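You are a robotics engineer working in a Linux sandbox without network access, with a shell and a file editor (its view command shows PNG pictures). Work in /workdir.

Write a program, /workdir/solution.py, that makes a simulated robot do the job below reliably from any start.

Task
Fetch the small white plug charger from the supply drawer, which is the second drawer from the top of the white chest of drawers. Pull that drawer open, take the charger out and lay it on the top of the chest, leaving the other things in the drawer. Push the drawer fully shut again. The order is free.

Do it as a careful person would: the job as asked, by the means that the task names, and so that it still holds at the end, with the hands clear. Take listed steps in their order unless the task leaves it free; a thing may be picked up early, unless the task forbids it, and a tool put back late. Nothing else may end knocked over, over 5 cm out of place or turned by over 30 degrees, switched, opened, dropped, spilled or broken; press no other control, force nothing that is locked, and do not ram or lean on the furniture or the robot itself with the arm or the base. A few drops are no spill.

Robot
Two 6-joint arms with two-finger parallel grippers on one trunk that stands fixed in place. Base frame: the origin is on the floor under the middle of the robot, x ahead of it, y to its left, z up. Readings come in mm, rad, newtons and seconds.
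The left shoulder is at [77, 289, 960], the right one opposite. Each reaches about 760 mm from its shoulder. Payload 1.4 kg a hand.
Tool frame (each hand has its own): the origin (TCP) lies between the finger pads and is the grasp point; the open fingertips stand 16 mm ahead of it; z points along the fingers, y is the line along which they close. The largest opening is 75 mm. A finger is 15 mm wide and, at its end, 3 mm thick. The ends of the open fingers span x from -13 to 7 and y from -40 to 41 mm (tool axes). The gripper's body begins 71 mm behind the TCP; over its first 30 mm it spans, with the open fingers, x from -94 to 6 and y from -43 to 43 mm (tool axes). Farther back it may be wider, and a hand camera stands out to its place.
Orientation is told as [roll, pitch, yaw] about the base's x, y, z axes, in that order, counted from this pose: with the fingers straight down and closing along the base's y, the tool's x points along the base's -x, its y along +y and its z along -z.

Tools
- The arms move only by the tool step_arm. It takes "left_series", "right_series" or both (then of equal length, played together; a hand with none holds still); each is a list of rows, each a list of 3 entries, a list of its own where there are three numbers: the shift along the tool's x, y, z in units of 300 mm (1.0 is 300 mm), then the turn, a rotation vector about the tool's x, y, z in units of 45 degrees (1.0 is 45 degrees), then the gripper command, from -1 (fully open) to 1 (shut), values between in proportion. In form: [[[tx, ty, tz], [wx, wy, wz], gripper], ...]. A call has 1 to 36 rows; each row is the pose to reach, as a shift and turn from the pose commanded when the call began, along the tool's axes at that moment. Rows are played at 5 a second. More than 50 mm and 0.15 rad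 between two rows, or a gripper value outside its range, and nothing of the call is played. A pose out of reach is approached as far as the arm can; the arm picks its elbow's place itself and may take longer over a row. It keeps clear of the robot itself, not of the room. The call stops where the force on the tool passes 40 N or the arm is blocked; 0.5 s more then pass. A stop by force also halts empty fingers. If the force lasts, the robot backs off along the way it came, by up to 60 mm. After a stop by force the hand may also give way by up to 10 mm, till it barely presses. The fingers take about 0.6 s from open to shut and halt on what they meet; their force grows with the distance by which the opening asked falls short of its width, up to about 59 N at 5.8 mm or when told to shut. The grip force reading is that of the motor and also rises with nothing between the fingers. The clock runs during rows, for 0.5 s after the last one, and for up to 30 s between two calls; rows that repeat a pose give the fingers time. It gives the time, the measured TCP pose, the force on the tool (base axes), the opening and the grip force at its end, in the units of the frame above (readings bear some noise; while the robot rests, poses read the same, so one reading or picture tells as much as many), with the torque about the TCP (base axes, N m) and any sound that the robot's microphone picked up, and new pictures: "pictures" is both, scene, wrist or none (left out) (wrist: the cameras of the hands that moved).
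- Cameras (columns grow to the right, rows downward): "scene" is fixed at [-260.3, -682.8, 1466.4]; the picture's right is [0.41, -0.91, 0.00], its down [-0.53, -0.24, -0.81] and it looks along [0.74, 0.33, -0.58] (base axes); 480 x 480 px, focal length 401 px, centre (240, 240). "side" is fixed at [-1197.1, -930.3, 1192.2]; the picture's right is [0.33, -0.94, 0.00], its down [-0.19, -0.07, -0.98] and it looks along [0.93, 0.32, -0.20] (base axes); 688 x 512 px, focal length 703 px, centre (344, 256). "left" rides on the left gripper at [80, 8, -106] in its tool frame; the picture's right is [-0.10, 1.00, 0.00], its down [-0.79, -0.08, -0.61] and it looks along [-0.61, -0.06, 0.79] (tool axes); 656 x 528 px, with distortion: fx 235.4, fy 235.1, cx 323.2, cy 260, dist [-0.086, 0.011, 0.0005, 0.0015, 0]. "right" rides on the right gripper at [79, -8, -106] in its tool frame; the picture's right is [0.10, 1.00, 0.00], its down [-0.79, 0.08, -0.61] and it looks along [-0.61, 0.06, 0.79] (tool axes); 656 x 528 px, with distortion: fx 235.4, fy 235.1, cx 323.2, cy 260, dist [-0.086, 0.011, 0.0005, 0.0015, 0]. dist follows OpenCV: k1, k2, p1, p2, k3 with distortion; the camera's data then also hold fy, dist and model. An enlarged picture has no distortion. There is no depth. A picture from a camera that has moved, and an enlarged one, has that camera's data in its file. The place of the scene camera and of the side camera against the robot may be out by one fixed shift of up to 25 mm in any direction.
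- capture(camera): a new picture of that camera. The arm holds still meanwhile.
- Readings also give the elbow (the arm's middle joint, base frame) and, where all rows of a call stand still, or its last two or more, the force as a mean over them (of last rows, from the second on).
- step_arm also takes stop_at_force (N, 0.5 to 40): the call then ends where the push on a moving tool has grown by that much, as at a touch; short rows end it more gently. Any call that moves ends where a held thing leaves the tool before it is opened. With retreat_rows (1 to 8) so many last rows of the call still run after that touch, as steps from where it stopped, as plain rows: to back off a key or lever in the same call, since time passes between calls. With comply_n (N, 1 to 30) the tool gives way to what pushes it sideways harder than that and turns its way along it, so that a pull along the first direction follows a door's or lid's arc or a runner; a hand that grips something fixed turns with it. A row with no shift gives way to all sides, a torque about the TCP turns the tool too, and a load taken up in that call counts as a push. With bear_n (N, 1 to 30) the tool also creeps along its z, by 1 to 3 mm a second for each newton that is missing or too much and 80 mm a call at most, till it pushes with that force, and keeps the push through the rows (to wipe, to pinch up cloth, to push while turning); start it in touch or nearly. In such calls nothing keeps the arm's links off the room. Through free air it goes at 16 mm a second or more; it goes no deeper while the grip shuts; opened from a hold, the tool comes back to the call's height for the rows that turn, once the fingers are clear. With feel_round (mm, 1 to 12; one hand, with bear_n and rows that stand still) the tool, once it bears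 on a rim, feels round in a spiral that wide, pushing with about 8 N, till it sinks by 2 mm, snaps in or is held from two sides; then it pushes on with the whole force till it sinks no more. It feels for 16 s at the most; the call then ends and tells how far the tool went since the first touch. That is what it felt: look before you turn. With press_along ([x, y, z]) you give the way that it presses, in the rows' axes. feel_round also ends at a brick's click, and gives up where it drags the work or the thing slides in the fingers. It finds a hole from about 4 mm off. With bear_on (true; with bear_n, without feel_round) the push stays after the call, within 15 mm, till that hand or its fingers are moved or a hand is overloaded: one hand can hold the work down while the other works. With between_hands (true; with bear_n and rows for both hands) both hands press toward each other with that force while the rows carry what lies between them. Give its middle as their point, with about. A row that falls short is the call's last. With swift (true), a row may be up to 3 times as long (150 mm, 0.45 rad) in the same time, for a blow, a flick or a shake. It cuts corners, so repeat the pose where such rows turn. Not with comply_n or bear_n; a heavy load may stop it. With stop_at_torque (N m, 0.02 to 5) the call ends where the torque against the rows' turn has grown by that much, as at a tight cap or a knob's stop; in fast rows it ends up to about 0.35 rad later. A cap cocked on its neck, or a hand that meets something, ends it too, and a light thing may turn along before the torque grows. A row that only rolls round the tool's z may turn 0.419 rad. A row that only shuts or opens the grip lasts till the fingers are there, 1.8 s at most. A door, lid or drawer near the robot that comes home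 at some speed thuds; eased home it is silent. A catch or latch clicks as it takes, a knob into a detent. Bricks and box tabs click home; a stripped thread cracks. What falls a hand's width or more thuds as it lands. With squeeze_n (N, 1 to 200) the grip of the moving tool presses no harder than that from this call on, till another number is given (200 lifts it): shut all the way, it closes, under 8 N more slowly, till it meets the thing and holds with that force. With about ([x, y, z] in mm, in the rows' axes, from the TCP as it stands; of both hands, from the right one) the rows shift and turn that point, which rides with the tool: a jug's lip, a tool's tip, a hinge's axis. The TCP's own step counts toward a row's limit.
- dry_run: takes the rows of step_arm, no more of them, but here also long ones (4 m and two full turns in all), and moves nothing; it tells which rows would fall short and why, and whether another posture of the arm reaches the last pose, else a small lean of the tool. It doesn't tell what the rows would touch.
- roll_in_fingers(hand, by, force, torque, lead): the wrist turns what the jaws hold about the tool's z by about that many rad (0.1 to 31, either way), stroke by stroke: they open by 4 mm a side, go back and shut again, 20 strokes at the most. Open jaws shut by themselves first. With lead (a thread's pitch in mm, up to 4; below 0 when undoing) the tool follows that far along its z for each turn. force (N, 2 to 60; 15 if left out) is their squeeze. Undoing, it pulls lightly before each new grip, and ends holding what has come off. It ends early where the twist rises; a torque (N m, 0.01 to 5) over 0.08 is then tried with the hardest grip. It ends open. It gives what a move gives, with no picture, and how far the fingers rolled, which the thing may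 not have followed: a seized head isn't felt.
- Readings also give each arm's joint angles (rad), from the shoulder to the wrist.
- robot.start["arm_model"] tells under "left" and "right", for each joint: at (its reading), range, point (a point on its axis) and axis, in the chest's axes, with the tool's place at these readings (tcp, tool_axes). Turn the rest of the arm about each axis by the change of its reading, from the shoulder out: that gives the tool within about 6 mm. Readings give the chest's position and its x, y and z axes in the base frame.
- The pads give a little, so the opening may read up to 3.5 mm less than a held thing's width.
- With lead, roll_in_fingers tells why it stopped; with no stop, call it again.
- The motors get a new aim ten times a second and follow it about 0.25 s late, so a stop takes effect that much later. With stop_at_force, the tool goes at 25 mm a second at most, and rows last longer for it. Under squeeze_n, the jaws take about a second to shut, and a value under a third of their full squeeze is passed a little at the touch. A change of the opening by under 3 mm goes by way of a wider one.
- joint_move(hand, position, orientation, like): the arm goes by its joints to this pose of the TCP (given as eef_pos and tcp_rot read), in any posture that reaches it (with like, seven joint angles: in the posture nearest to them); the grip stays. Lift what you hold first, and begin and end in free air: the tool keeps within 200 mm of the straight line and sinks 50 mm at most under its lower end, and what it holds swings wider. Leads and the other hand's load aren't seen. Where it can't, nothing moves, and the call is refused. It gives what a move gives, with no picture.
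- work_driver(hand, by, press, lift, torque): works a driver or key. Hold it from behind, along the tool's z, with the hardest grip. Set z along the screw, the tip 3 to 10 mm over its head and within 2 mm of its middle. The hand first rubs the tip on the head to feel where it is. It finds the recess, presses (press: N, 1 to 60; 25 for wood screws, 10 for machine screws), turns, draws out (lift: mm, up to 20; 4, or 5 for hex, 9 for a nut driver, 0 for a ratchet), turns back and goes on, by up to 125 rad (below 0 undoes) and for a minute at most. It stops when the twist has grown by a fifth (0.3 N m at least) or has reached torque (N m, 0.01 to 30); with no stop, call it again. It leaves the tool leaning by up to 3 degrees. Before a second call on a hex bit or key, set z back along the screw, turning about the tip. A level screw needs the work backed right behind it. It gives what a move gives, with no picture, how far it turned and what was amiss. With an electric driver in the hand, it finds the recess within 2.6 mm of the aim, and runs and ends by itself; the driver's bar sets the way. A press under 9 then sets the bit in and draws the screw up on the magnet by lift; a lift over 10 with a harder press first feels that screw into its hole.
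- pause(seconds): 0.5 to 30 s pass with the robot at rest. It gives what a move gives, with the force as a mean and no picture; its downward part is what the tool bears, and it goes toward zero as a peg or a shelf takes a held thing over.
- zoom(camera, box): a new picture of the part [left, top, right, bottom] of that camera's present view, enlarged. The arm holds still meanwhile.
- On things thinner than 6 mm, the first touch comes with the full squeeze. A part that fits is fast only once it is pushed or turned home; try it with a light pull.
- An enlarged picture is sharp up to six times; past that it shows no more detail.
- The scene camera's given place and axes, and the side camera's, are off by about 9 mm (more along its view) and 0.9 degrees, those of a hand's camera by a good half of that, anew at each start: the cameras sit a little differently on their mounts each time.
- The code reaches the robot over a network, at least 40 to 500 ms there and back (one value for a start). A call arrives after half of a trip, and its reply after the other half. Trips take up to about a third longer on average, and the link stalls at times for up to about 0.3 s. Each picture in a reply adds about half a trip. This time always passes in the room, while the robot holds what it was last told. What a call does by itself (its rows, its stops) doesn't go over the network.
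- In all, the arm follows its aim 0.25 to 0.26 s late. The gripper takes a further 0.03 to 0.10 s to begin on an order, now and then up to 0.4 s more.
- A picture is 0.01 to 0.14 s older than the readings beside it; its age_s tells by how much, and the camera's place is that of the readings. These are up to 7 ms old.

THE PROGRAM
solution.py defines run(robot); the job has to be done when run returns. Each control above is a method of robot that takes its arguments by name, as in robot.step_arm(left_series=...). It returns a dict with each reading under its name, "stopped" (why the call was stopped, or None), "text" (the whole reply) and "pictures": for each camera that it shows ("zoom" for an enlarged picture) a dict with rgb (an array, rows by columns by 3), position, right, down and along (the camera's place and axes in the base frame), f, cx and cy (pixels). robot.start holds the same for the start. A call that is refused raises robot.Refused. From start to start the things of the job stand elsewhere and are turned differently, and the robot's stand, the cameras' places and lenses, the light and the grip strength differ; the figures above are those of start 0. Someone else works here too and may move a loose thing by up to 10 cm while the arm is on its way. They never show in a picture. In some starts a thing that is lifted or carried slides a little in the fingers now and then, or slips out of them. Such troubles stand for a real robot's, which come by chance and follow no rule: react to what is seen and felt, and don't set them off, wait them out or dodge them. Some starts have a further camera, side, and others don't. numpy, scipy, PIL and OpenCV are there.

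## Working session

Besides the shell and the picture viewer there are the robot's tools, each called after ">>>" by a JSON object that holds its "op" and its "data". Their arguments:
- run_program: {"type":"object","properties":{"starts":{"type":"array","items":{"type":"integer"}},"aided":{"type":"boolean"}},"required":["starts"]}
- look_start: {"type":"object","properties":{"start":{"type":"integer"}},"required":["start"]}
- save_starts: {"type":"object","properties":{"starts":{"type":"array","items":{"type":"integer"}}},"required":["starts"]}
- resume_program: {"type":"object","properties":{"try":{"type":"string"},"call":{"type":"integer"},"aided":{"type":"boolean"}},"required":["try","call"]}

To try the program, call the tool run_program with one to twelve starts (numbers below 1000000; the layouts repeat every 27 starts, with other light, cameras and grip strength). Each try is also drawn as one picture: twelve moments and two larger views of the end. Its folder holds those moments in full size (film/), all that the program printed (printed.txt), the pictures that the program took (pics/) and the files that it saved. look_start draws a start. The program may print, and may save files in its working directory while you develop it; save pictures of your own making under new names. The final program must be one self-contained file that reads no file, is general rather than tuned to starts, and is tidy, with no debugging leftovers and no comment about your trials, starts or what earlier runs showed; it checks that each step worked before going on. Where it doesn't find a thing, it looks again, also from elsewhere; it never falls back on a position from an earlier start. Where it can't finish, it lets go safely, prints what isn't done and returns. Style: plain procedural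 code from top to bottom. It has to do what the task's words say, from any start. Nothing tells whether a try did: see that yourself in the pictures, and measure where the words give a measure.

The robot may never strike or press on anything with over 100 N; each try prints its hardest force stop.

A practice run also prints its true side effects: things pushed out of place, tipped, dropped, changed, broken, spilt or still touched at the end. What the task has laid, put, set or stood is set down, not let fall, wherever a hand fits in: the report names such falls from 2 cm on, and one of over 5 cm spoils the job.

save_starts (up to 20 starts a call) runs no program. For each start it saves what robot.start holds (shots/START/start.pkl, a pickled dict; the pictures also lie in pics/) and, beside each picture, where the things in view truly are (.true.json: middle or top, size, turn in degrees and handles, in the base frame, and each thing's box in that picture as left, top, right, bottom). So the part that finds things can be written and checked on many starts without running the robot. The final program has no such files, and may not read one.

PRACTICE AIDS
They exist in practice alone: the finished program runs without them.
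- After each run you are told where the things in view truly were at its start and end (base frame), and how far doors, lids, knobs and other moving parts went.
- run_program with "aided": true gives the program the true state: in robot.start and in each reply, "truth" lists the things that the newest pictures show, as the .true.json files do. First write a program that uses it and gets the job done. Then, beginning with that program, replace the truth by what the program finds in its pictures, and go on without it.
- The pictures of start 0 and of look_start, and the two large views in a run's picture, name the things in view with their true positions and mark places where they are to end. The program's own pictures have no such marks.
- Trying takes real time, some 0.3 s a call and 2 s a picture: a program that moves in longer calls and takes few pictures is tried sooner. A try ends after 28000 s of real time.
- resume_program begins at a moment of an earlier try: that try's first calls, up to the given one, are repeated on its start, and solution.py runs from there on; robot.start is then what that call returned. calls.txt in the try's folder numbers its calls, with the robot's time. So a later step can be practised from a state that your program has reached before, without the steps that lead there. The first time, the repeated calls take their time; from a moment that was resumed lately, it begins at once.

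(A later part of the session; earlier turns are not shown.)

```bash
cd /workdir/dev; cat p_find.py p_look.py
```

```text
# ---------------------------------------------------------------- finding the chest


def camera_now(job, hand):
    return tool_pose(job, hand) @ job["mount"][hand]


def in_chest(job, poses):
    return np.linalg.inv(job["chest"]) @ poses


def note_mount(job, hand, picture):
    """Refine the camera's place on the hand from a picture, while the fingers are wide open."""
    mount = camera_mount(picture, read_pose(job, hand)) if job["reading"][hand + "_finger_gap"] > OPENING - 1 else None
    if mount is not None:
        job["mount shifts"][hand].append(mount[:3, 3])
        job["mount"][hand] = pose(np.median(job["mount shifts"][hand], 0), mount[:3, :3])


def fit_chest_and_offsets(job):
    """The chest's place and both arms' joint offsets that best explain all views of the fronts so far."""
    def unpack(x):
        return pose([x[0], x[1], 0], turn("z", x[2] / 500)), dict(zip(HANDS, x[3:].reshape(2, 6) / 500))

    def misfit(x):
        chest, offsets = unpack(x)
        terms = [offsets[hand] / OFFSET_SPREAD for hand in HANDS]
        for seen in job["views"]:
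            hand = seen["hand"]
            tool = arm_frames(hand, seen["joints"] + offsets[hand])[3]
            view = np.linalg.inv(chest) @ tool @ job["mount"][hand]
            rays = seen["knob rays"] @ view[:3, :3].T
            beside = view[0, 3] + rays[:, 0] * (KNOB_OUT - view[1, 3]) / rays[:, 1] - seen["knobs"][:, 0]
            terms += [seam_misfit(view, seen["rays"], seen["heights"]) * np.sqrt(50 / len(seen["rays"])),
                      beside / 4 / np.sqrt(max(len(beside), 1)), (tool[:3, 3] - seen["read place"]) / 15]
        return np.concatenate(terms)

    chest = job["chest"]
    start = np.r_[chest[:2, 3], 500 * np.arctan2(chest[1, 0], chest[0, 0]), 500 * np.ravel(list(job["offsets"].values()))]
    job["chest"], job["offsets"] = unpack(least_squares(misfit, start, loss="soft_l1", max_nfev=40).x)


def look_at_fronts(job, hand, picture=None, least_score=12):
    """Take in one view of the shut fronts. True if they were recognised where they should be."""
    picture = picture or take_picture(job, hand)
    note_mount(job, hand, picture)
    camera = camera_now(job, hand)
    seen = view_of_fronts(picture, camera)
    SAVE(job,hand,picture,'front')
    if seen is None or seen["score"] < least_score:
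        return False
    chest = camera @ np.linalg.inv(seen["view"])
    level = turn("z", np.arctan2(chest[1, 0], chest[0, 0]))
    if job["chest"] is None:
        job["chest"] = pose((camera[:3, 3] - level @ seen["view"][:3, 3]) * [1, 1, 0], level)
    distance, angle = apart(in_chest(job, camera), seen["view"])
    if distance > 70 or angle > 0.2:
        return False
    read = read_pose(job, hand)
    job["views"].append(dict(seen, hand=hand, joints=joints_for(hand, read)[0], **{"read place": read[:3, 3]}))
    fit_chest_and_offsets(job)
    return True


def find_chest(job):
    """Recognise the chest in the hand cameras, from other postures if the first pictures don't do."""
    for hand in HANDS:
        look_at_fronts(job, hand, job["reading"]["pictures"].get(hand), least_score=30)
    for hand in HANDS:
        for heading, pitch in ((-0.7, 0.4), (0.0, 0.4), (0.7, 0.4)):
            if job["chest"] is None:
                place = ARM_BASE[hand] * [1, 0.5, 1] + [220, 0, 60]
                follow(job, hand, [pose(place, turn("z", heading) @ turn("y", -pitch) @ FINGERS_DOWN)])
                look_at_fronts(job, hand, least_score=30)
    return job["chest"] is not None


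def facing(heading, pitch):
    """Tool axes in the chest frame: fingers down, pitched toward the chest, then turned about the vertical."""
    return turn("z", np.asarray(heading) - np.pi / 2) @ turn("y", -np.asarray(pitch)) @ FINGERS_DOWN


def survey(job, hand):
    """Look at the fronts from the space that the hand will work in, to learn its joint offsets there."""
    x, y, heading = np.meshgrid(np.arange(-200, 300, 30), np.arange(120, 330, 30), np.arange(-0.9, 0.91, 0.15))
    learnt = 0
    for height, pitch in ((720, 0.7), (540, 0.25)):
        poses = job["chest"] @ pose(np.stack([x, y, np.full(x.shape, height)], -1), facing(heading, pitch))
        merit = np.minimum(ease(hand, poses, OPENING, room_for(job, hand)), 45)
        merit = np.where(merit > 20, merit - 12 * np.abs(heading) - np.hypot(x - 60, y - 200) / 12, -np.inf)
        if np.isfinite(merit.max()) and travel(job, hand, poses[np.unravel_index(merit.argmax(), merit.shape)]):
            learnt += look_at_fronts(job, hand)
    return learnt


# ---------------------------------------------------------------- the drawer

KNOB_SLACK = (0, 0, 0, 4, 13, 99)
KNOB_STANDOFF = 55.0
SHUT_TIPS = grid_of([-8, 7], [-3, 3], [16])


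def knob_pose(side, opening, around, lean):
    """Grip on a knob of the supply drawer (chest frame): leaning from its axis, at 'around' = 0 from above."""
    axes = turn("y", around) @ turn("x", lean) @ np.array([[0, 1, 0], [0, 0, -1], [-1, 0, 0.0]])
    knob = np.stack(np.broadcast_arrays(side * KNOB_OFFSET, np.asarray(opening) + KNOB_OUT, KNOB_HEIGHTS[1]), -1)
    return pose(knob + 5 * turn("y", around) @ -UP, axes)


def plan_pull(job, hand):
    """The grip on a knob with which this hand draws the drawer out farthest, and with the most room."""
    arounds, leans = np.radians(np.arange(-90, 91, 10)), np.radians(np.arange(10, 47, 3))
    openings = np.linspace(job["opening"], DRAWER_TRAVEL, 9)
    best = None
    for side in (-1, 1):
        table = np.array([ease(hand, job["chest"] @ knob_pose(side, opening, arounds[:, None], leans), OPENING,
                               room_for(job, hand, opening), KNOB_SLACK) for opening in openings])
        standoff = job["chest"] @ knob_pose(side, job["opening"] + KNOB_STANDOFF, arounds[:, None], leans)
        table[0] = np.minimum(table[0], ease(hand, standoff, OPENING, room_for(job, hand)))
        for count in range(2, len(openings) + 1):
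            for first in np.flatnonzero(leans < np.radians(35)):
                for last in range(first, min(first + 7, len(leans))):
                    index = np.linspace(first, last, count).round().astype(int)
                    room = table[np.arange(count), :, index].min(0)
                    merit = 10 * openings[count - 1] + np.minimum(room, 28) - 3 * np.abs(arounds) - 0.5 * (last - first)
                    merit = np.where(room > 11, merit, -np.inf)
                    if np.isfinite(merit.max()) and (best is None or merit.max() > best["merit"]):
                        best = {"merit": merit.max(), "hand": hand, "side": side, "around": arounds[merit.argmax()],
                                "leans": (leans[first], leans[last]), "to": openings[count - 1],'room':room[merit.argmax()]}
    return best


def grip_knob(job, plan):
    """Line the open fingers up with the knob by sight, bring their tips to the drawer front and shut them."""
    hand, side = plan["hand"], plan["side"]
    grip = knob_pose(side, job["opening"], plan["around"], plan["leans"][0])
    job["gap"][hand] = OPENING
    if not travel(job, hand, job["chest"] @ shifted(grip, [0, KNOB_STANDOFF, 0])):
        return False
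    expected = np.array([side * KNOB_OFFSET, job["opening"] + KNOB_OUT, KNOB_HEIGHTS[1]])
    picture = take_picture(job, hand)
    if job["opening"] == 0:
        look_at_fronts(job, hand, picture, least_score=6)
    knob = find_knob(picture, in_chest(job, camera_now(job, hand)), expected)
    SAVE(job,hand,picture,'knob'); NOTE('knob',None if knob is None else knob-expected,DEBUG['knob_score'])
    if knob is None:
        return False
    grip = shifted(grip, knob - expected)
    settle(job, hand, job["chest"] @ shifted(grip, [0, 28, 0]))
    follow(job, hand, [job["chest"] @ shifted(grip, [0, -6, 0])], step=6, stop_at_force=12)
    SAVE(job,hand,take_picture(job,hand),'atknob')
    return 2 * KNOB_RADIUS - 8 < set_fingers(job, hand, 0.0, squeeze_n=45) < 2 * KNOB_RADIUS + 8


def back_off(job, hand, distance=60.0):
    """Withdraw the hand from the drawer front in the direction that leaves the most room."""
    now = tool_pose(job, hand)
    ways = unit(np.array([[x, y, z] for x in (-0.5, 0, 0.5) for y in (0.3, 0.6, 1) for z in (0, 0.5, 1)]) * 1.0)
    moves = ways[:, None] @ job["chest"][:3, :3].T * distance * np.array([0.5, 1.0])[:, None]
    room = ease(hand, shifted(now, moves), job["gap"][hand], room_for(job, hand), KNOB_SLACK).min(1)
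    merit = np.minimum(room, 20) + 8 * ways[:, 1] - 12 * np.abs(ways[:, 0])
    follow(job, hand, [shifted(now, moves[merit.argmax(), 1])], step=15)


def pull(job, plan):
    """Draw the drawer out by the gripped knob, slowly over the last part, and let go. True if the grip held."""
    hand, start, begin = plan["hand"], tool_pose(job, plan["hand"]), job["opening"]
    outward = job["chest"][:3, 1]
    lean = plan["leans"][1] - plan["leans"][0]
    about = job["chest"][:3, :3] @ turn("y", plan["around"])[:, 0]
    end = pose(start[:3, 3] + outward * (plan["to"] - begin - 22), Rot.from_rotvec(about * lean).as_matrix() @ start[:3, :3])
    follow(job, hand, [end], step=14)
    left = plan["to"] - begin - (tool_pose(job, hand) - start)[:3, 3] @ outward
    beyond = 14 if plan["to"] == DRAWER_TRAVEL else 0
    follow(job, hand, [shifted(tool_pose(job, hand), outward * np.clip(left + beyond, 0, 55))], step=4, stop_at_force=14)
    held = job["reading"][hand + "_finger_gap"] > 2 * KNOB_RADIUS - 9
    job["opening"] = min(begin + (tool_pose(job, hand) - start)[:3, 3] @ outward, DRAWER_TRAVEL)
    SAVE(job,hand,take_picture(job,hand),'pulled')
    set_fingers(job, hand, OPENING)
    back_off(job, hand)
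    return held


def plan_slide(job, hand, goal):
    """The touch with which the shut fingertips bring the drawer nearest to the goal: on its front, or behind it."""
    across = [x for x in np.arange(-345, 346, 30) if abs(abs(x) - KNOB_OFFSET) > 55]
    if goal < job["opening"]:
        x, z, around, lean = grid_of(across, [505, 545, 585], np.radians(np.arange(-75, 76, 15)), np.radians(np.arange(10, 41, 5))).T
        axes, awkward, away = knob_pose(0, 0, around, lean)[:, :3, :3], np.abs(around), np.array([0, 35, 0])
        y = -(axes[:, 1] @ SHUT_TIPS.T).min(1)
    else:
        x, z, heading, pitch = grid_of(across, [605], np.arange(-0.9, 0.91, 0.15), np.arange(-0.45, 0.11, 0.075)).T
        axes, awkward, away = facing(heading, pitch), np.abs(heading) + np.abs(pitch), np.array([0, -25, 70])
        y = -FRONT_THICKNESS - (axes[:, 1] @ SHUT_TIPS.T).max(1)
    touches = pose(np.c_[x, y, z], axes)
    room = ease(hand, job["chest"] @ shifted(touches, away + [0, job["opening"], 0]), 0.0, room_for(job, hand), KNOB_SLACK)
    best = None
    for opening in np.linspace(job["opening"], goal, 9):
        touches, awkward, room = touches[room > 11], awkward[room > 11], room[room > 11]
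        room = np.minimum(room, ease(hand, job["chest"] @ shifted(touches, [0, opening, 0]), 0.0,
                                     room_for(job, hand, opening), KNOB_SLACK))
        if not (room > 11).any():
            break
        merit = np.where(room > 11, np.minimum(room, 28) - 3 * awkward, -np.inf)
        if opening != job["opening"]:
            best = {"merit": merit.max() - 10 * abs(goal - opening), "hand": hand, "touch": touches[merit.argmax()],
                    "away": away, "to": opening,'room':room[merit.argmax()]}
    return best


def slide(job, plan):
    """Move the drawer with the shut fingertips, slowly over the last part. True if it was felt to come to a stop."""
    hand, goal = plan["hand"], plan["to"]
    way = np.sign(goal - job["opening"])

    def touch_at(opening):
        return job["chest"] @ shifted(plan["touch"], [0, opening, 0])

    def opening_felt():
        return in_chest(job, tool_pose(job, hand))[1, 3] - plan["touch"][1, 3]

    job["gap"][hand] = 0.0
    away = job["chest"][:3, :3] @ plan["away"]
    if not travel(job, hand, shifted(touch_at(job["opening"]), away)):
        return False
    settle(job, hand, touch_at(job["opening"] - way * 20))
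    stuck = False
    if goal not in (0.0, DRAWER_TRAVEL):
        follow(job, hand, [touch_at(goal)], step=12)
    else:
        if way * (goal - opening_felt()) > 60:
            follow(job, hand, [touch_at(goal - way * 25)], step=12)
        for force in (10, 14, 14, 14):
            before = opening_felt()
            ahead = max(way * (goal - before), 0) + 14
            follow(job, hand, [touch_at(before + way * ahead)], step=4, stop_at_force=force)
            stuck = way * (opening_felt() - before) < 3
            if stuck:
                break
    job["opening"] = float(np.clip(opening_felt(), 0, DRAWER_TRAVEL))
    NOTE('slide felt',opening_felt(),stuck)
    now = tool_pose(job, hand)
    follow(job, hand, [shifted(now, -way * 15 * job["chest"][:3, 1]), shifted(now, away)], step=12)
    return stuck


def best_plan(plans):
    return max((plan for plan in plans if plan), key=lambda plan: plan["merit"], default=None)


def open_drawer(job):
    """Draw the drawer out by a knob, and by its front where no knob is in reach any more."""
    for _ in range(6):
        if job["opening"] > DRAWER_TRAVEL - 12:
            break
        plan = best_plan(plan_pull(job, hand) for hand in HANDS)
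        if plan is None and job["opening"] > 150:
            plan = best_plan(plan_slide(job, hand, DRAWER_TRAVEL) for hand in HANDS)
        NOTE('plan',plan and {k:v for k,v in plan.items() if k!='touch'})
        if plan is None:
            break
        hand = plan["hand"]
        if "touch" in plan:
            slide(job, plan)
        elif grip_knob(job, plan):
            pull(job, plan)
        else:
            set_fingers(job, hand, OPENING)
            back_off(job, hand)
        NOTE('opening',job['opening'],TRUTH(job,'second white','now'))
    return job["opening"] > 150


def shut_drawer(job):
    """Push the drawer in until it is felt to be home. True if it is."""
    for _ in range(6):
        job["opening"] = max(job["opening"], 10.0)
        plan = best_plan(plan_slide(job, hand, 0.0) for hand in HANDS)
        NOTE('plan',plan and {k:v for k,v in plan.items() if k!='touch'},plan and plan['touch'][:3,3])
        if plan is None:
            break
        if slide(job, plan) and job["opening"] < 14:
            return True
    return False
# ---------------------------------------------------------------- choosing viewpoints


def clear_of_fingers(pixels):
    """Whether pixels of a hand camera lie in the part of its picture that the gripper leaves free."""
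    across, down = np.abs(pixels[..., 0] - 323), pixels[..., 1]
    return (across < 305) & (down > 20) & (down < np.clip(130 + across * 0.9, 215, 400))


def in_sight(job, hand, cameras, points):
    """Which points (chest frame) each of the cameras sees, past the gripper, the furniture and the robot's beam."""
    local = (points - cameras[:, None, :3, 3]) @ cameras[:, :3, :3]
    seen = clear_of_fingers(to_pixels(job["lens"][hand], local)) & (local[..., 2] > 0.45 * np.linalg.norm(local, axis=-1))
    to_base = job["chest"]
    for frame, box in [(np.eye(4), box) for box in chest_boxes(job["opening"], [])[[0, 2, 3]]] + [(to_base, BEAM)]:
        eyes = apply(frame, cameras[:, None, :3, 3])
        rays = apply(frame, points) - eyes + 1e-6
        low, high = (box[0] - eyes) / rays, (box[1] - eyes) / rays
        enter, leave = np.minimum(low, high).max(-1), np.maximum(low, high).min(-1)
        seen &= ~((enter < leave) & (enter < 1) & (leave > 0))
    return seen


def best_viewpoint(job, hand, points, weights):
    """The tool pose from which the hand's camera sees most of the weighted points, near and from above; and how well."""
    middle = np.average(points, 0, weights)
    x, y, z, heading, pitch = np.meshgrid(middle[0] + np.arange(-200, 201, 50), middle[1] + np.arange(-40, 300, 40),
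                                          middle[2] + np.arange(90, 300, 45), np.arange(-0.9, 0.91, 0.3), np.arange(0, 0.9, 0.2))
    poses = pose(np.stack([x, y, z], -1), facing(heading, pitch)).reshape(-1, 4, 4)
    if job["gap"][hand] == 0:
        poses = poses[(np.abs(poses[:, 0, 3]) < DRAWER_HALF_WIDTH - 80) & (poses[:, 1, 3] < job["opening"] / 2)]
    room = ease(hand, job["chest"] @ poses, job["gap"][hand], room_for(job, hand))
    poses, room = poses[room > 20], room[room > 20]
    if not len(poses):
        return None, 0.0
    cameras = poses @ job["mount"][hand]
    rays = cameras[:, None, :3, 3] - points
    quality = np.minimum(unit(rays)[..., 2] * np.sqrt(350 / np.linalg.norm(rays, axis=-1)), 1)
    merit = (in_sight(job, hand, cameras, points) * quality) @ weights / weights.sum() * (0.9 + np.minimum(room, 40) / 400)
    return job["chest"] @ poses[merit.argmax()], merit.max()
```

```bash
cd /workdir/dev; cat p_see.py; cat p_vis.py
```

```text
# ---------------------------------------------------------------- seeing the charger
# Charger frame: origin in the middle of the body, x toward the prongs, z through its flat faces.

LIES = np.array([np.eye(3), turn("x", np.pi / 2), turn("y", -np.pi / 2)])
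CORNERS = np.array([[x, y, z] for x in (-1, 1) for y in (-1, 1) for z in (-1, 1)], float)


def half_height(charger):
    return np.abs(charger[..., 2, :3]) @ CHARGER / 2


def outline(eye, chargers):
    """Points on the outline of the charger's rounded body as seen from the eye, and their outward normals."""
    sight = chargers[:, :3, 3] - eye
    first = unit(np.cross(sight, [0.6, 0.8, 0.0]))
    plane = np.stack([first, np.cross(unit(sight), first)], 1)
    corners = CORNERS * (CHARGER / 2 - CHARGER_ROUNDING) @ np.swapaxes(chargers[:, :3, :3], 1, 2)
    scale = 1 / (1 + (corners * (sight / (sight ** 2).sum(1, keepdims=True))[:, None]).sum(2))[..., None]
    angles = np.arange(120) * np.pi / 60
    ways = np.c_[np.cos(angles), np.sin(angles)]
    support = ((corners @ np.swapaxes(plane, 1, 2) @ ways.T + CHARGER_ROUNDING) * scale).max(1)
    reach = support[:, None] / np.maximum(ways[::3] @ ways.T, 0.01)
    return chargers[:, None, :3, 3] + reach.min(2)[..., None] * ways[::3] @ plane, ways[reach.argmin(2)] @ plane


def outline_score(picture, view, light, chargers, shifts, width):
    """How plainly the picture turns darker across the outline, for each pose with each shift."""
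    points, normals = outline(view[:3, 3], chargers)
    inner, outer = (sample(light, project(picture, view, (points + side * width * normals)[:, None] + shifts[:, None]), np.nan)
                    for side in (-1, 1))
    step = np.nan_to_num(inner - outer)
    return (np.tanh(step / 0.07) * (inner > np.percentile(light, 70) - 0.9)).mean(2)


def prong_score(picture, view, charger):
    """How plainly two thin streaks show where the prongs should be."""
    across = unit(np.cross(charger[:3, 0], charger[:3, 3] - view[:3, 3]))
    steps, light, scores = np.arange(-9.0, 9.1, 0.5), brightness(picture), []
    for side in (-1, 1):
        prong = apply(charger, grid_of(CHARGER[0] / 2 + np.arange(7, PRONG_LENGTH - 1, 2.0), [side * PRONG_OFFSET], [0.0]))
        profile = sample(light, project(picture, view, prong[:, None] + steps[:, None] * across)).mean(0)
        scores.append(np.tanh(np.abs(profile - ndi.gaussian_filter1d(profile, 4)) / 0.05)[np.abs(steps) < 3.5].mean())
    return min(scores)


def pale_blobs(picture, view, area, level):
    """Places on a level area (x and y from, x and y to) that look like a small pale thing with a dark rim."""
    x, y = np.meshgrid(np.arange(area[0] - 30, area[2] + 31, 1.5), np.arange(area[1] - 30, area[3] + 31, 1.5), indexing="ij")
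    grid = np.stack([x, y, np.full(x.shape, level + 15)], -1)
    light, pixels = brightness(picture), project(picture, view, grid)
    flat = ndi.gaussian_filter(sample(light, pixels, np.nan), 0.6)
    slopes, score = np.nan_to_num(np.gradient(flat)), 0.0
    for angle in np.arange(16) * np.pi / 8:
        way = np.array([np.cos(angle), np.sin(angle)])
        falling = ndi.uniform_filter(np.tanh(np.maximum(-np.tensordot(way, slopes, 1), 0) / 0.03), 3)
        score = score + np.max([np.roll(falling, tuple(-(way * r).round().astype(int)), (0, 1)) for r in range(11, 20)], 0) / 16
    plain = ndi.uniform_filter(np.tanh(np.hypot(*slopes) / 0.08), 15)
    score = (score - 0.5 * plain) * (np.nan_to_num(flat) > np.percentile(light, 70) - 0.9)
    score[:20], score[-20:], score[:, :20], score[:, -20:] = 0, 0, 0, 0
    score = ndi.gaussian_filter(score, 1.5)
    peaks = np.flatnonzero((score == ndi.maximum_filter(score, 21)) & (score > 0.15))
    return grid.reshape(-1, 3)[peaks[np.argsort(-score.flat[peaks])][:8]]


def match_charger(picture, view, place, level, span):
    """For each way of lying on the level, the pose within span of the place that fits best; and the scores."""
    pixel = np.linalg.norm(place - view[:3, 3]) / picture["f"]
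    width = max(1.2 * pixel, 1.6)
    light = ndi.gaussian_filter(brightness(picture), 0.5 * width / pixel)
    axes = (turn("z", np.radians(np.arange(0, 180, 7.5)))[:, None] @ LIES).reshape(-1, 3, 3)
    chargers = pose(place * [1, 1, 0], axes)
    chargers[:, 2, 3] = level + half_height(chargers)
    steps = np.arange(-span, span + 0.1, 1.5)
    sight = unit(place - view[:3, 3])
    first = unit(np.cross(sight, [0.6, 0.8, 0.0]))
    shifts = grid_of(steps, steps) @ np.array([first, np.cross(sight, first)])
    scores = outline_score(picture, view, light, chargers, shifts, width)
    chargers = shifted(chargers, shifts[scores.argmax(1)])
    return chargers, scores.max(1)


def refine_charger(picture, view, charger, level):
    """The pose, shifted and turned about the vertical, whose outline lies on the picture's edges; and the share that does."""
    pixel = np.linalg.norm(charger[:3, 3] - view[:3, 3]) / picture["f"]
    light = ndi.gaussian_filter(brightness(picture), max(0.7, 0.3 / pixel))
    rest_height = level + half_height(charger)
    for span in (3.0, 2.0, 1.2):
        points, normals = (item[0] for item in outline(view[:3, 3], charger[None]))
        along = np.arange(-span, span + 0.01, 0.1)
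        profile = sample(light, project(picture, view, points[:, None] + along[:, None] * normals[:, None]))
        falling = -np.gradient(profile, 0.1, axis=1)
        edge = falling.argmax(1)
        miss, found = along[edge], (falling.max(1) > 0.02) & (edge > 0) & (edge < len(along) - 1)
        lever, sight = points - charger[:3, 3], charger[:3, 3] - view[:3, 3]
        growth = -(lever * normals).sum(1)[:, None] * sight / (sight @ sight)
        slopes = np.c_[normals + growth, np.cross(lever, normals)[:, 2] / 30][found]
        x = least_squares(lambda x: np.r_[(slopes @ x - miss[found]) / 0.3, (charger[2, 3] + x[2] - rest_height) / 6, x / 30],
                          np.zeros(4), loss="cauchy").x
        charger = pose(charger[:3, 3] + x[:3], turn("z", x[3] / 30) @ charger[:3, :3])
    return charger, (found & (np.abs(miss) < 0.6)).mean()


def recognise_charger(picture, view, place, level):
    """The charger's pose if an enlarged picture shows its outline and its prongs near the place, else None."""
    chargers, scores = match_charger(picture, view, place, level, 15)
    best, best_score = None, 0.0
    for lie in range(len(LIES)):
        for index in np.argsort(-scores[lie::len(LIES)])[:3]:
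            charger, share = refine_charger(picture, view, chargers[lie::len(LIES)][index], level)
            ends = [charger, pose(charger[:3, 3], turn("z", np.pi) @ charger[:3, :3])]
            prongs = [prong_score(picture, view, end) for end in ends]
            score = share + 0.6 * min(max(prongs), 0.5) - 0.04 * lie
            if score > best_score:
                best, best_score = ends[np.argmax(prongs)], score
    DEBUG.update(charger_score=best_score)
    return best if best_score > 0.9 else None


def level_picture(picture, view, area, level, step):
    """The picture laid on a level area (x and y from, x and y to): grid points, log colours, and which are in view."""
    x, y = np.meshgrid(np.arange(area[0], area[2], step), np.arange(area[1], area[3], step), indexing="ij")
    grid = np.stack([x, y, np.full(x.shape, level)], -1)
    pixels = project(picture, view, grid)
    colours = np.stack([sample(np.log(picture["rgb"][..., k] + 8.0), pixels, 8.0) for k in range(3)], -1)
    return grid, colours, clear_of_fingers(pixels)


def neighbours(picture, view, charger):
    """Balls (x, y, z, radius) that stand for the dark or coloured things lying round the charger."""
    x, y, level = charger[0, 3], charger[1, 3], charger[2, 3] - half_height(charger)
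    grid, colours, seen = level_picture(picture, view, (x - 200, y - 200, x + 200, y + 200), level + 6, 2.0)
    dark = (ndi.grey_closing(colours, (31, 31, 1)) - colours).max(-1) > 0.5
    own = apply(np.linalg.inv(charger), grid) - [PRONG_LENGTH / 2, 0, 0]
    dark &= seen & (box_distance(own, np.array([[-1], [1]]) * (CHARGER + [PRONG_LENGTH, 0, 0]) / 2) > 5)
    radius = np.minimum(2 * ndi.distance_transform_edt(dark) - 0.5, 20)
    core = dark & (radius > ndi.maximum_filter(radius, 3) - 1) & (np.indices(dark.shape).sum(0) % 2 == 0)
    return np.c_[grid[core][:, :2], level + radius[core], radius[core]]


def things_on_top(picture, view):
    """Boxes over the chest's top, strip by strip from the foremost thing or unseen patch to the back."""
    grid, _, seen = level_picture(picture, view, (-HALF_WIDTH, -300, HALF_WIDTH, -14), TOP_HEIGHT, 4.0)
    colours = np.log(picture["rgb"] + 8.0)
    edges = np.max([ndi.gaussian_gradient_magnitude(colours[..., k], 1.2) for k in range(3)], 0) > 0.016
    labels = ndi.label(ndi.binary_dilation(edges, iterations=2))[0]
    edges &= (np.bincount(labels.ravel()) > 250)[labels]
    taken = (sample(edges.astype(float), project(picture, view, grid)) > 0.3) | ~seen
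    taken[:, 0] = True
    boxes = []
    for strip in np.array_split(np.arange(len(grid)), 24):
        front = np.clip(grid[strip][taken[strip]][:, 1].max() + 15, -150, -25)
        boxes.append([(grid[strip[0], 0, 0] - 15, -CHEST_DEPTH, TOP_HEIGHT), (grid[strip[-1], 0, 0] + 15, front, TOP_HEIGHT + 230)])
    return boxes
# ---------------------------------------------------------------- pictures

FINGER_TIPS = np.array([[6.0, -39.0, 15.0], [6.0, 39.0, 15.0]])


def to_pixels(picture, points):
    """Pixels of points given in the camera's own frame."""
    depth = np.maximum(points[..., 2], 1e-3)
    x, y = np.clip(points[..., 0] / depth, -3, 3), np.clip(points[..., 1] / depth, -3, 3)
    if "dist" in picture:
        k1, k2, p1, p2, k3 = picture["dist"]
        r2 = x * x + y * y
        gain = 1 + r2 * (k1 + r2 * (k2 + r2 * k3))
        x, y = x * gain + 2 * p1 * x * y + p2 * (r2 + 2 * x * x), y * gain + p1 * (r2 + 2 * y * y) + 2 * p2 * x * y
    return np.stack([x * picture["f"] + picture["cx"], y * picture.get("fy", picture["f"]) + picture["cy"]], -1)


def to_rays(picture, pixels):
    """Unit rays through pixels, in the camera's own frame."""
    pixels = np.asarray(pixels, float).reshape(-1, 2)
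    focal = np.array([picture["f"], picture.get("fy", picture["f"])])
    rays = np.c_[(pixels - [picture["cx"], picture["cy"]]) / focal, np.ones(len(pixels))]
    for _ in range(12):
        rays[:, :2] += (pixels - to_pixels(picture, rays)) / focal
    return unit(rays)


def project(picture, camera, points):
    return to_pixels(picture, apply(np.linalg.inv(camera), points))


def camera_pose(picture):
    axes = Rot.from_matrix(np.array([picture["right"], picture["down"], picture["along"]]).T).as_matrix()
    return pose(picture["position"], axes)


def sample(image, pixels, outside=0.0):
    return ndi.map_coordinates(image, [pixels[..., 1], pixels[..., 0]], order=1, cval=outside)


def brightness(picture):
    return np.log(picture["rgb"].astype(np.float32).mean(2) + 8)


def pale_area(light, keep_off):
    """1 where the picture is pale and at least keep_off pixels from the dark robot, else 0."""
    dark = ndi.binary_opening(light < np.percentile(light, 70) - 0.62, iterations=3)
    return (ndi.distance_transform_edt(~dark) > keep_off).astype(np.float32)


def camera_mount(picture, tool):
    """The hand camera's pose in the tool frame, shifted to agree with where the open fingertips show."""
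    mount = np.linalg.inv(tool) @ camera_pose(picture)
    light = ndi.gaussian_filter(brightness(picture), 0.7)
    tips = []
    for u, v in project(picture, mount, FINGER_TIPS).round().astype(int):
        patch = cv2.resize(light[v - 32:v + 48, u - 30:u + 30], None, fx=4, fy=4, interpolation=cv2.INTER_CUBIC)
        dark, pale = np.exp(np.percentile(patch[-80:], 15)), np.exp(np.percentile(patch[:160], 40))
        labels = ndi.label(ndi.binary_opening(np.exp(patch) < 0.6 * dark + 0.4 * pale, iterations=3))[0]
        if pale < 1.5 * dark or not labels[-1].any():
            return None
        rows, columns = np.nonzero(labels == np.bincount(labels[-1][labels[-1] > 0]).argmax())
        end = rows < rows.min() + 8
        tips.append([u - 30 + (columns[end].mean() - 1.5) / 4, v - 32 + (rows.min() - 2) / 4])
    fit = least_squares(lambda shift: (project(picture, shifted(mount, shift), FINGER_TIPS) - tips).ravel(), np.zeros(3))
    if np.abs(fit.fun).max() > 2.5 or np.linalg.norm(fit.x) > 25:
        return None
    return shifted(mount, fit.x)


def dark_lines(picture):
    """Thin dark straight lines on a pale ground, each as the rays through its points."""
    light = brightness(picture)
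    xx, yy, xy = (ndi.gaussian_filter(light, 1.2, order=order) for order in ((0, 2), (2, 0), (1, 1)))
    strength = (xx + yy) / 2 + np.hypot((xx - yy) / 2, xy)
    v, u = np.nonzero(strength > 0.008)
    angle = np.arctan2(2 * xy, xx - yy)[v, u] / 2
    points, across = np.c_[u, v].astype(float), np.c_[np.cos(angle), np.sin(angle)]
    before, peak, after = (sample(strength, points + k * across) for k in (-1, 0, 1))
    smooth = ndi.gaussian_filter(light, 0.8)
    ground = np.minimum(sample(smooth, points - 4.5 * across), sample(smooth, points + 4.5 * across))
    keep = (peak >= before) & (peak > after) & (ground > smooth[v, u] + 0.03) & (ground > np.percentile(light, 70) - 0.7)
    points += across * (0.5 * (before - after) / np.minimum(before - 2 * peak + after, -1e-9))[:, None]
    marked = np.zeros(light.shape, bool)
    marked[v[keep], u[keep]] = True
    labels = ndi.label(ndi.binary_dilation(marked, np.ones((3, 3))), np.ones((3, 3)))[0][v[keep], u[keep]]
    rays, lines, random = to_rays(picture, points[keep]), [], np.random.default_rng(0)
    for label in np.flatnonzero(np.bincount(labels) >= 25):
        chain = rays[labels == label]
        pairs = random.choice(len(chain), (40, 2))
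        pairs = pairs[pairs[:, 0] != pairs[:, 1]]
        straight = np.abs(chain @ unit(np.cross(chain[pairs[:, 0]], chain[pairs[:, 1]])).T) < 1.0 / picture["f"]
        chain = chain[straight[:, straight.sum(0).argmax()]]
        if len(chain) >= 25:
            lines.append(chain)
    return sorted(lines, key=len, reverse=True)


def seam_guesses(picture, camera, lines):
    """Poses of the camera against the drawer fronts that put dark lines on the seams; x is left open."""
    heights = np.array(SEAM_HEIGHTS + (TOP_UNDERSIDE,))
    lines = [line @ camera[:3, :3].T for line in lines]
    planes = [np.linalg.svd(line, full_matrices=False)[2][2] for line in lines]
    middles, guesses, tried = unit(np.array([line.mean(0) for line in lines]).reshape(-1, 3)), [], []
    for i in range(min(len(lines), 7)):
        for j in range(i):
            along = np.cross(planes[i], planes[j])
            if np.linalg.norm(along) < 0.08 or abs(unit(along)[2]) > 0.17:
                continue
            along = unit(along) * -np.sign(np.cross(UP, along) @ middles[i])
            if any(along @ other > 0.9998 for other in tried):
                continue
            tried.append(along)
            out = unit(np.cross(UP, along))
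            axes = np.array([along, out, np.cross(along, out)])
            level = [k for k, line in enumerate(lines) if middles[k] @ out < 0
                     and np.std(line @ unit(np.cross(along, middles[k]))) < 1.5 / picture["f"]]
            if len(level) < 2:
                continue
            seen = np.arctan2(middles[level] @ axes[2], -middles[level] @ out)
            distance, tilt = np.meshgrid(np.geomspace(70, 1300, 260), np.radians(np.arange(-10, 10.1, 0.25)))
            score, expected = 0.0, np.arctan2(heights - camera[2, 3], distance[..., None]) - tilt[..., None]
            for seam, weight in enumerate((1.0, 1.0, 0.8, 0.5)):
                match = np.exp(-((expected[..., seam, None] - seen) / 0.014) ** 2)
                score = score + weight * np.sqrt(match @ np.array([len(lines[k]) for k in level]))
            score = score * np.exp(-(tilt / 0.3) ** 2)
            peaks = np.flatnonzero((score == ndi.maximum_filter(score, 25)) & (score > 10))
            guesses += [(score.flat[k], pose([0, distance.flat[k], camera[2, 3]],
                                             turn("x", -tilt.flat[k]) @ axes @ camera[:3, :3])) for k in peaks]
    return [guess for _, guess in sorted(guesses, key=lambda item: -item[0])[:5]]


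def seam_misses(view, rays, heights):
    """Angles by which rays pass the seams at the given heights; the one under the top stands out a little."""
    out = np.where(heights == TOP_UNDERSIDE, TOP_OVERHANG, 0.0)
    planes = unit(np.c_[np.zeros(len(rays)), view[2, 3] - heights, out - view[1, 3]])
    return (rays @ view[:3, :3].T * planes).sum(1)


def seam_points(picture, view, lines, tolerance):
    """The rays of the lines that lie on seams, and their seams' heights."""
    found = [(line[::3], np.full(len(line[::3]), height)) for line in lines for height in SEAM_HEIGHTS + (TOP_UNDERSIDE,)
             if np.abs(seam_misses(view, line, np.full(len(line), height))).max() < tolerance / picture["f"]
             and (line @ view[1, :3]).max() < 0]
    return np.vstack([np.zeros((0, 3))] + [f[0] for f in found]), np.concatenate([[]] + [f[1] for f in found])


def seam_misfit(view, rays, heights):
    return seam_misses(view, rays, heights) * np.where(heights == TOP_UNDERSIDE, 15, 70)


def settle_view(camera, view, rays, heights):
    """The camera's pose in the chest frame that best fits the seams and the arm's reading."""
    def moved(x):
        return pose(view[:3, 3] + [0, x[0], x[1]], Rot.from_rotvec(x[2:] / 300).as_matrix() @ view[:3, :3])

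    def misfit(x):
        trial = moved(x)
        return np.r_[seam_misfit(trial, rays, heights), (trial[2, 3] - camera[2, 3]) / 6,
                     (trial[2, :3] - camera[2, :3]) / 0.06]

    return moved(least_squares(misfit, np.zeros(5), loss="soft_l1").x)


def roughness(light):
    return np.minimum(ndi.gaussian_gradient_magnitude(light, 1.0) / 0.03, 1)


def slide_to_knobs(picture, view, rays, texture, pale):
    """The view slid along the fronts until the knobs' places show texture, and how clearly they do."""
    x = np.arange(-1500.0, 1500.0, 3.0)
    disc = np.array([(a, 0, b) for a in range(-12, 13, 6) for b in range(-12, 13, 6) if a * a + b * b < 200], float)
    evidence = 0.0
    for height in KNOB_HEIGHTS:
        places = np.c_[view[0, 3] + x, np.full(len(x), KNOB_OUT - 3), np.full(len(x), height)]
        pixels = project(picture, view, places[:, None] + disc)
        rough = sample(texture, pixels).mean(1)
        beside = np.maximum(np.roll(rough, 15), np.roll(rough, -15))
        evidence = evidence + (rough - 0.6 * beside - 0.15) * sample(pale, pixels).min(1)
    step = int(round(KNOB_OFFSET / 3))
    score = np.roll(evidence, step) + np.roll(evidence, -step)
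    directions = rays @ view[:3, :3].T
    on_front = -directions[:, 0] * view[1, 3] / directions[:, 1]
    score -= 8 * (np.abs(on_front - x[:, None]) > HALF_WIDTH + 25).mean(1)
    return shifted(view, [-view[0, 3] - x[score.argmax()], 0, 0]), score.max()


def view_of_fronts(picture, camera):
    """What a picture shows of the shut drawer fronts: the camera's pose in the chest frame, seams and knobs."""
    lines, light = dark_lines(picture), brightness(picture)
    texture, pale = roughness(light), pale_area(light, 3)
    best = None
    for view in seam_guesses(picture, camera, lines):
        for tolerance in (7.0, 3.0):
            rays, heights = seam_points(picture, view, lines, tolerance)
            if len(set(heights)) >= 2:
                view = settle_view(camera, view, rays, heights)
        if len(set(heights)) < 2 or abs(view[2, 3] - camera[2, 3]) > 45:
            continue
        view, knob_score = slide_to_knobs(picture, view, rays, texture, pale)
        score = knob_score * np.sqrt(len(rays))
        if knob_score > 0.5 and (best is None or score > best["score"]):
            best = {"view": view, "rays": rays, "heights": heights, "score": score}
    if best is not None:
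        knobs = np.array([[x, KNOB_OUT, z] for x in (-KNOB_OFFSET, KNOB_OFFSET) for z in KNOB_HEIGHTS])
        best["knobs"] = knobs[sample(pale, project(picture, best["view"], knobs)) > 0.5]
        best["knob rays"] = unit(apply(np.linalg.inv(best["view"]), best["knobs"]))
    return best


def find_knob(picture, view, expected):
    """The middle of a knob near where it is expected (chest frame), from its round rim and its glints; or None."""
    light = brightness(picture)
    texture, pale, light = roughness(light), pale_area(light, 2), ndi.gaussian_filter(light, 0.7)
    steps = np.arange(-62.0, 62.1, 1.0)
    grid = expected + np.stack(np.meshgrid(steps, [0.0], steps, indexing="ij"), -1)[:, 0]
    pixels = project(picture, view, grid)
    free, flat = sample(pale, pixels), sample(light, pixels)
    rough = sample(texture, pixels) * free
    along_x, along_z = np.gradient(flat)
    x, z = np.meshgrid(np.arange(-28, 29), np.arange(-28, 29), indexing="ij")
    radius, angle = np.hypot(x, z), np.arctan2(z, x)

    def mean_over(image, region):
        return cv2.filter2D(image, -1, region / region.sum())

    rim = 0.0
    for direction in np.arange(0, np.pi, np.pi / 12):
        slope = np.minimum(np.abs(along_x * np.cos(direction) + along_z * np.sin(direction)) / 0.035, 1) * free
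        rim = rim + mean_over(slope, (np.abs(radius - KNOB_RADIUS) < 1.3) & (np.abs(np.sin(angle - direction)) < 0.14)) / 12
    score = rim + 0.5 * mean_over(rough, radius < KNOB_RADIUS + 1) - 0.5 * mean_over(rough, (radius > 22) & (radius < 28))
    score = np.where(np.linalg.norm(grid - expected, axis=-1) < 38, score, 0)
    DEBUG.update(knob_score=score.max())
    return grid[np.unravel_index(score.argmax(), score.shape)] if score.max() > 0.3 else None
DEBUG={}
```

```bash
cd /workdir/dev; cat tu.py t_feas.py lg.sh emb.py showp.py; ls ../runs; ls ../shots
```

```text
from lib import *
import pickle,json,glob,time,sys
np.set_printoptions(precision=1,suppress=True,linewidth=190)
def load(f): return pickle.load(open(f,'rb'))
def tool_of(d,h): return pose(d[h+'_eef_pos'],Rot.from_euler('xyz',d[h+'_tcp_rot']).as_matrix()@FINGERS_DOWN)
def true_chest(s):
    for f in glob.glob(f'/workdir/shots/{s%27}/pics/*.true.json'):
        for t in json.load(open(f))['things']:
            if t['name'].startswith('second white'):
                R=turn('z',np.pi/4); m=np.mean(t['handles'],0); m[2]=0
                return pose(m-R@[0,KNOB_OUT,0],R)
def rv(R): return np.degrees(Rot.from_matrix(R).as_rotvec())
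def view_of(d):
    job=d['job']; v=in_chest(job,camera_now(job,d['hand']))
    return v@np.linalg.inv(camera_pose(d['full']))@camera_pose(d['picture']) if 'full' in d else v
def true_charger(d):
    for t in d['job']['reading'].get('truth',[]):
        if t['name'].startswith('plug'):
            R=turn('z',np.radians(t['yaw']-45)); return pose(apply(np.linalg.inv(d['C']),t['centre'])-R[:,0]*9.5,R)
def draw(d,view,ch,col=(0,0,255),im=None):
    im=d['picture']['rgb'][:,:,::-1].copy() if im is None else im
    p,n=outline(view[:3,3],ch[None])
    for u,v in project(d['picture'],view,p[0]): cv2.circle(im,(int(u*16),int(v*16)),16,col,-1,cv2.LINE_AA,4)
    for s in(-1,1):
        a,b=project(d['picture'],view,apply(ch,[[CHARGER[0]/2,s*PRONG_OFFSET,0],[CHARGER[0]/2+19,s*PRONG_OFFSET,0]]))
        cv2.line(im,tuple((a*16).astype(int)),tuple((b*16).astype(int)),col,1,cv2.LINE_AA,4)
    return im
sys.path.insert(0,'/workdir')
from mont import mont
from tu import *
d=load('../runs/009_start3/11_inside.pkl'); job=d['job']; job['on top']=UNSEEN_TOP; job['offsets']={h:np.zeros(6) for h in HANDS}
def setp(h):
    outward=1 if h=='left' else -1
    joints=np.array([[outward*a,-0.4,1.95,1.3,0,0] for a in np.arange(0.6,-0.9,-0.15)]); free=np.minimum(clearance(h,joints,OPENING,room_for(job,h)),45)
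    P=arm_frames(h,joints[free.argmax()])[3]; job['reading'][h+'_eef_pos']=P[:3,3]; job['reading'][h+'_tcp_rot']=Rot.from_matrix(P[:3,:3]@FINGERS_DOWN).as_euler('xyz')
if __name__=='__main__':
  for L in map(int,sys.argv[1:]):
    job['chest']=true_chest(L); job['opening']=343.; job['gap']=dict.fromkeys(HANDS,75.)
    for h in HANDS*2: setp(h)
    t=time.time(); tilts={h:layable_tilts(job,h) for h in HANDS}; print('L',L,{h:len(v) for h,v in tilts.items()},time.time()-t)
    for y in (-300,-320,-335,-342,-350):
        row=[]
        for x in (-120,-20,80,180,260):
            s=''
            for yaw in (0,30,60,90,120,150):
                f={'pose':pose([x,y+343,505],turn('z',np.radians(yaw))),'level':DRAWER_FLOOR,'neighbours':np.zeros((0,4))}
                p=best_plan(plan_pick(job,h,f,a,tilts[h]) for h in HANDS if len(tilts[h]) for a in (1,0))
                c='.' if p is None else p['hand'][0] if p['grip'][0] else 'e'; s+=c.upper() if p and p['room']>20 else c
            row.append(s)
        print(y,*row)
#!/bin/bash
# lg.sh run-folders: decisions only
for s in "$@"; do echo "== $s"; cat $s/printed.txt; grep -v '^  ' $s/log.txt | sed "s/'merit': [^,]*, //; s/'//g; s/[()]//g" | cut -c1-${W:-170}; done
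import sys,pickle,base64,zlib
j=pickle.load(open(sys.argv[1],'rb'))['job']; j.pop('reading'); j['views']=[]
open('state.py','w').write(f"import base64,zlib\nSTATE={base64.b64encode(zlib.compress(pickle.dumps(j)))!r}\n")
import sys,cv2,numpy as np,pickle,glob
sys.path.insert(0,'/workdir')
from mont import mont
n=int(sys.argv[1]);w=int(sys.argv[2]);ims=[]
for a in sys.argv[3:]:
    im=pickle.load(open(a,'rb'))['picture']['rgb'][:,:,::-1].copy() if a.endswith('pkl') else cv2.imread(a)
    cv2.putText(im,'/'.join(a.split('/')[-2:]),(5,20),0,0.6,(0,0,255),2); ims.append(im)
cv2.imwrite('/workdir/dev/m.png',mont(ims,n,w))
003_start13
004_start0
005_start0
006_start9
007_start0
007_start12
007_start15
007_start16
008_start0
008_start13
008_start2
009_start1
009_start10
009_start3
009_start4
009_start5
009_start6
009_start7
009_start8
010_start0
010_start6
011_start0
012_start13
012_start6
013_start6
0
1
10
11
12
13
14
15
16
17
18
19
2
20
21
22
23
24
25
26
27
28
29
3
30
31
32
33
34
35
36
37
38
39
4
5
6
7
8
9
```

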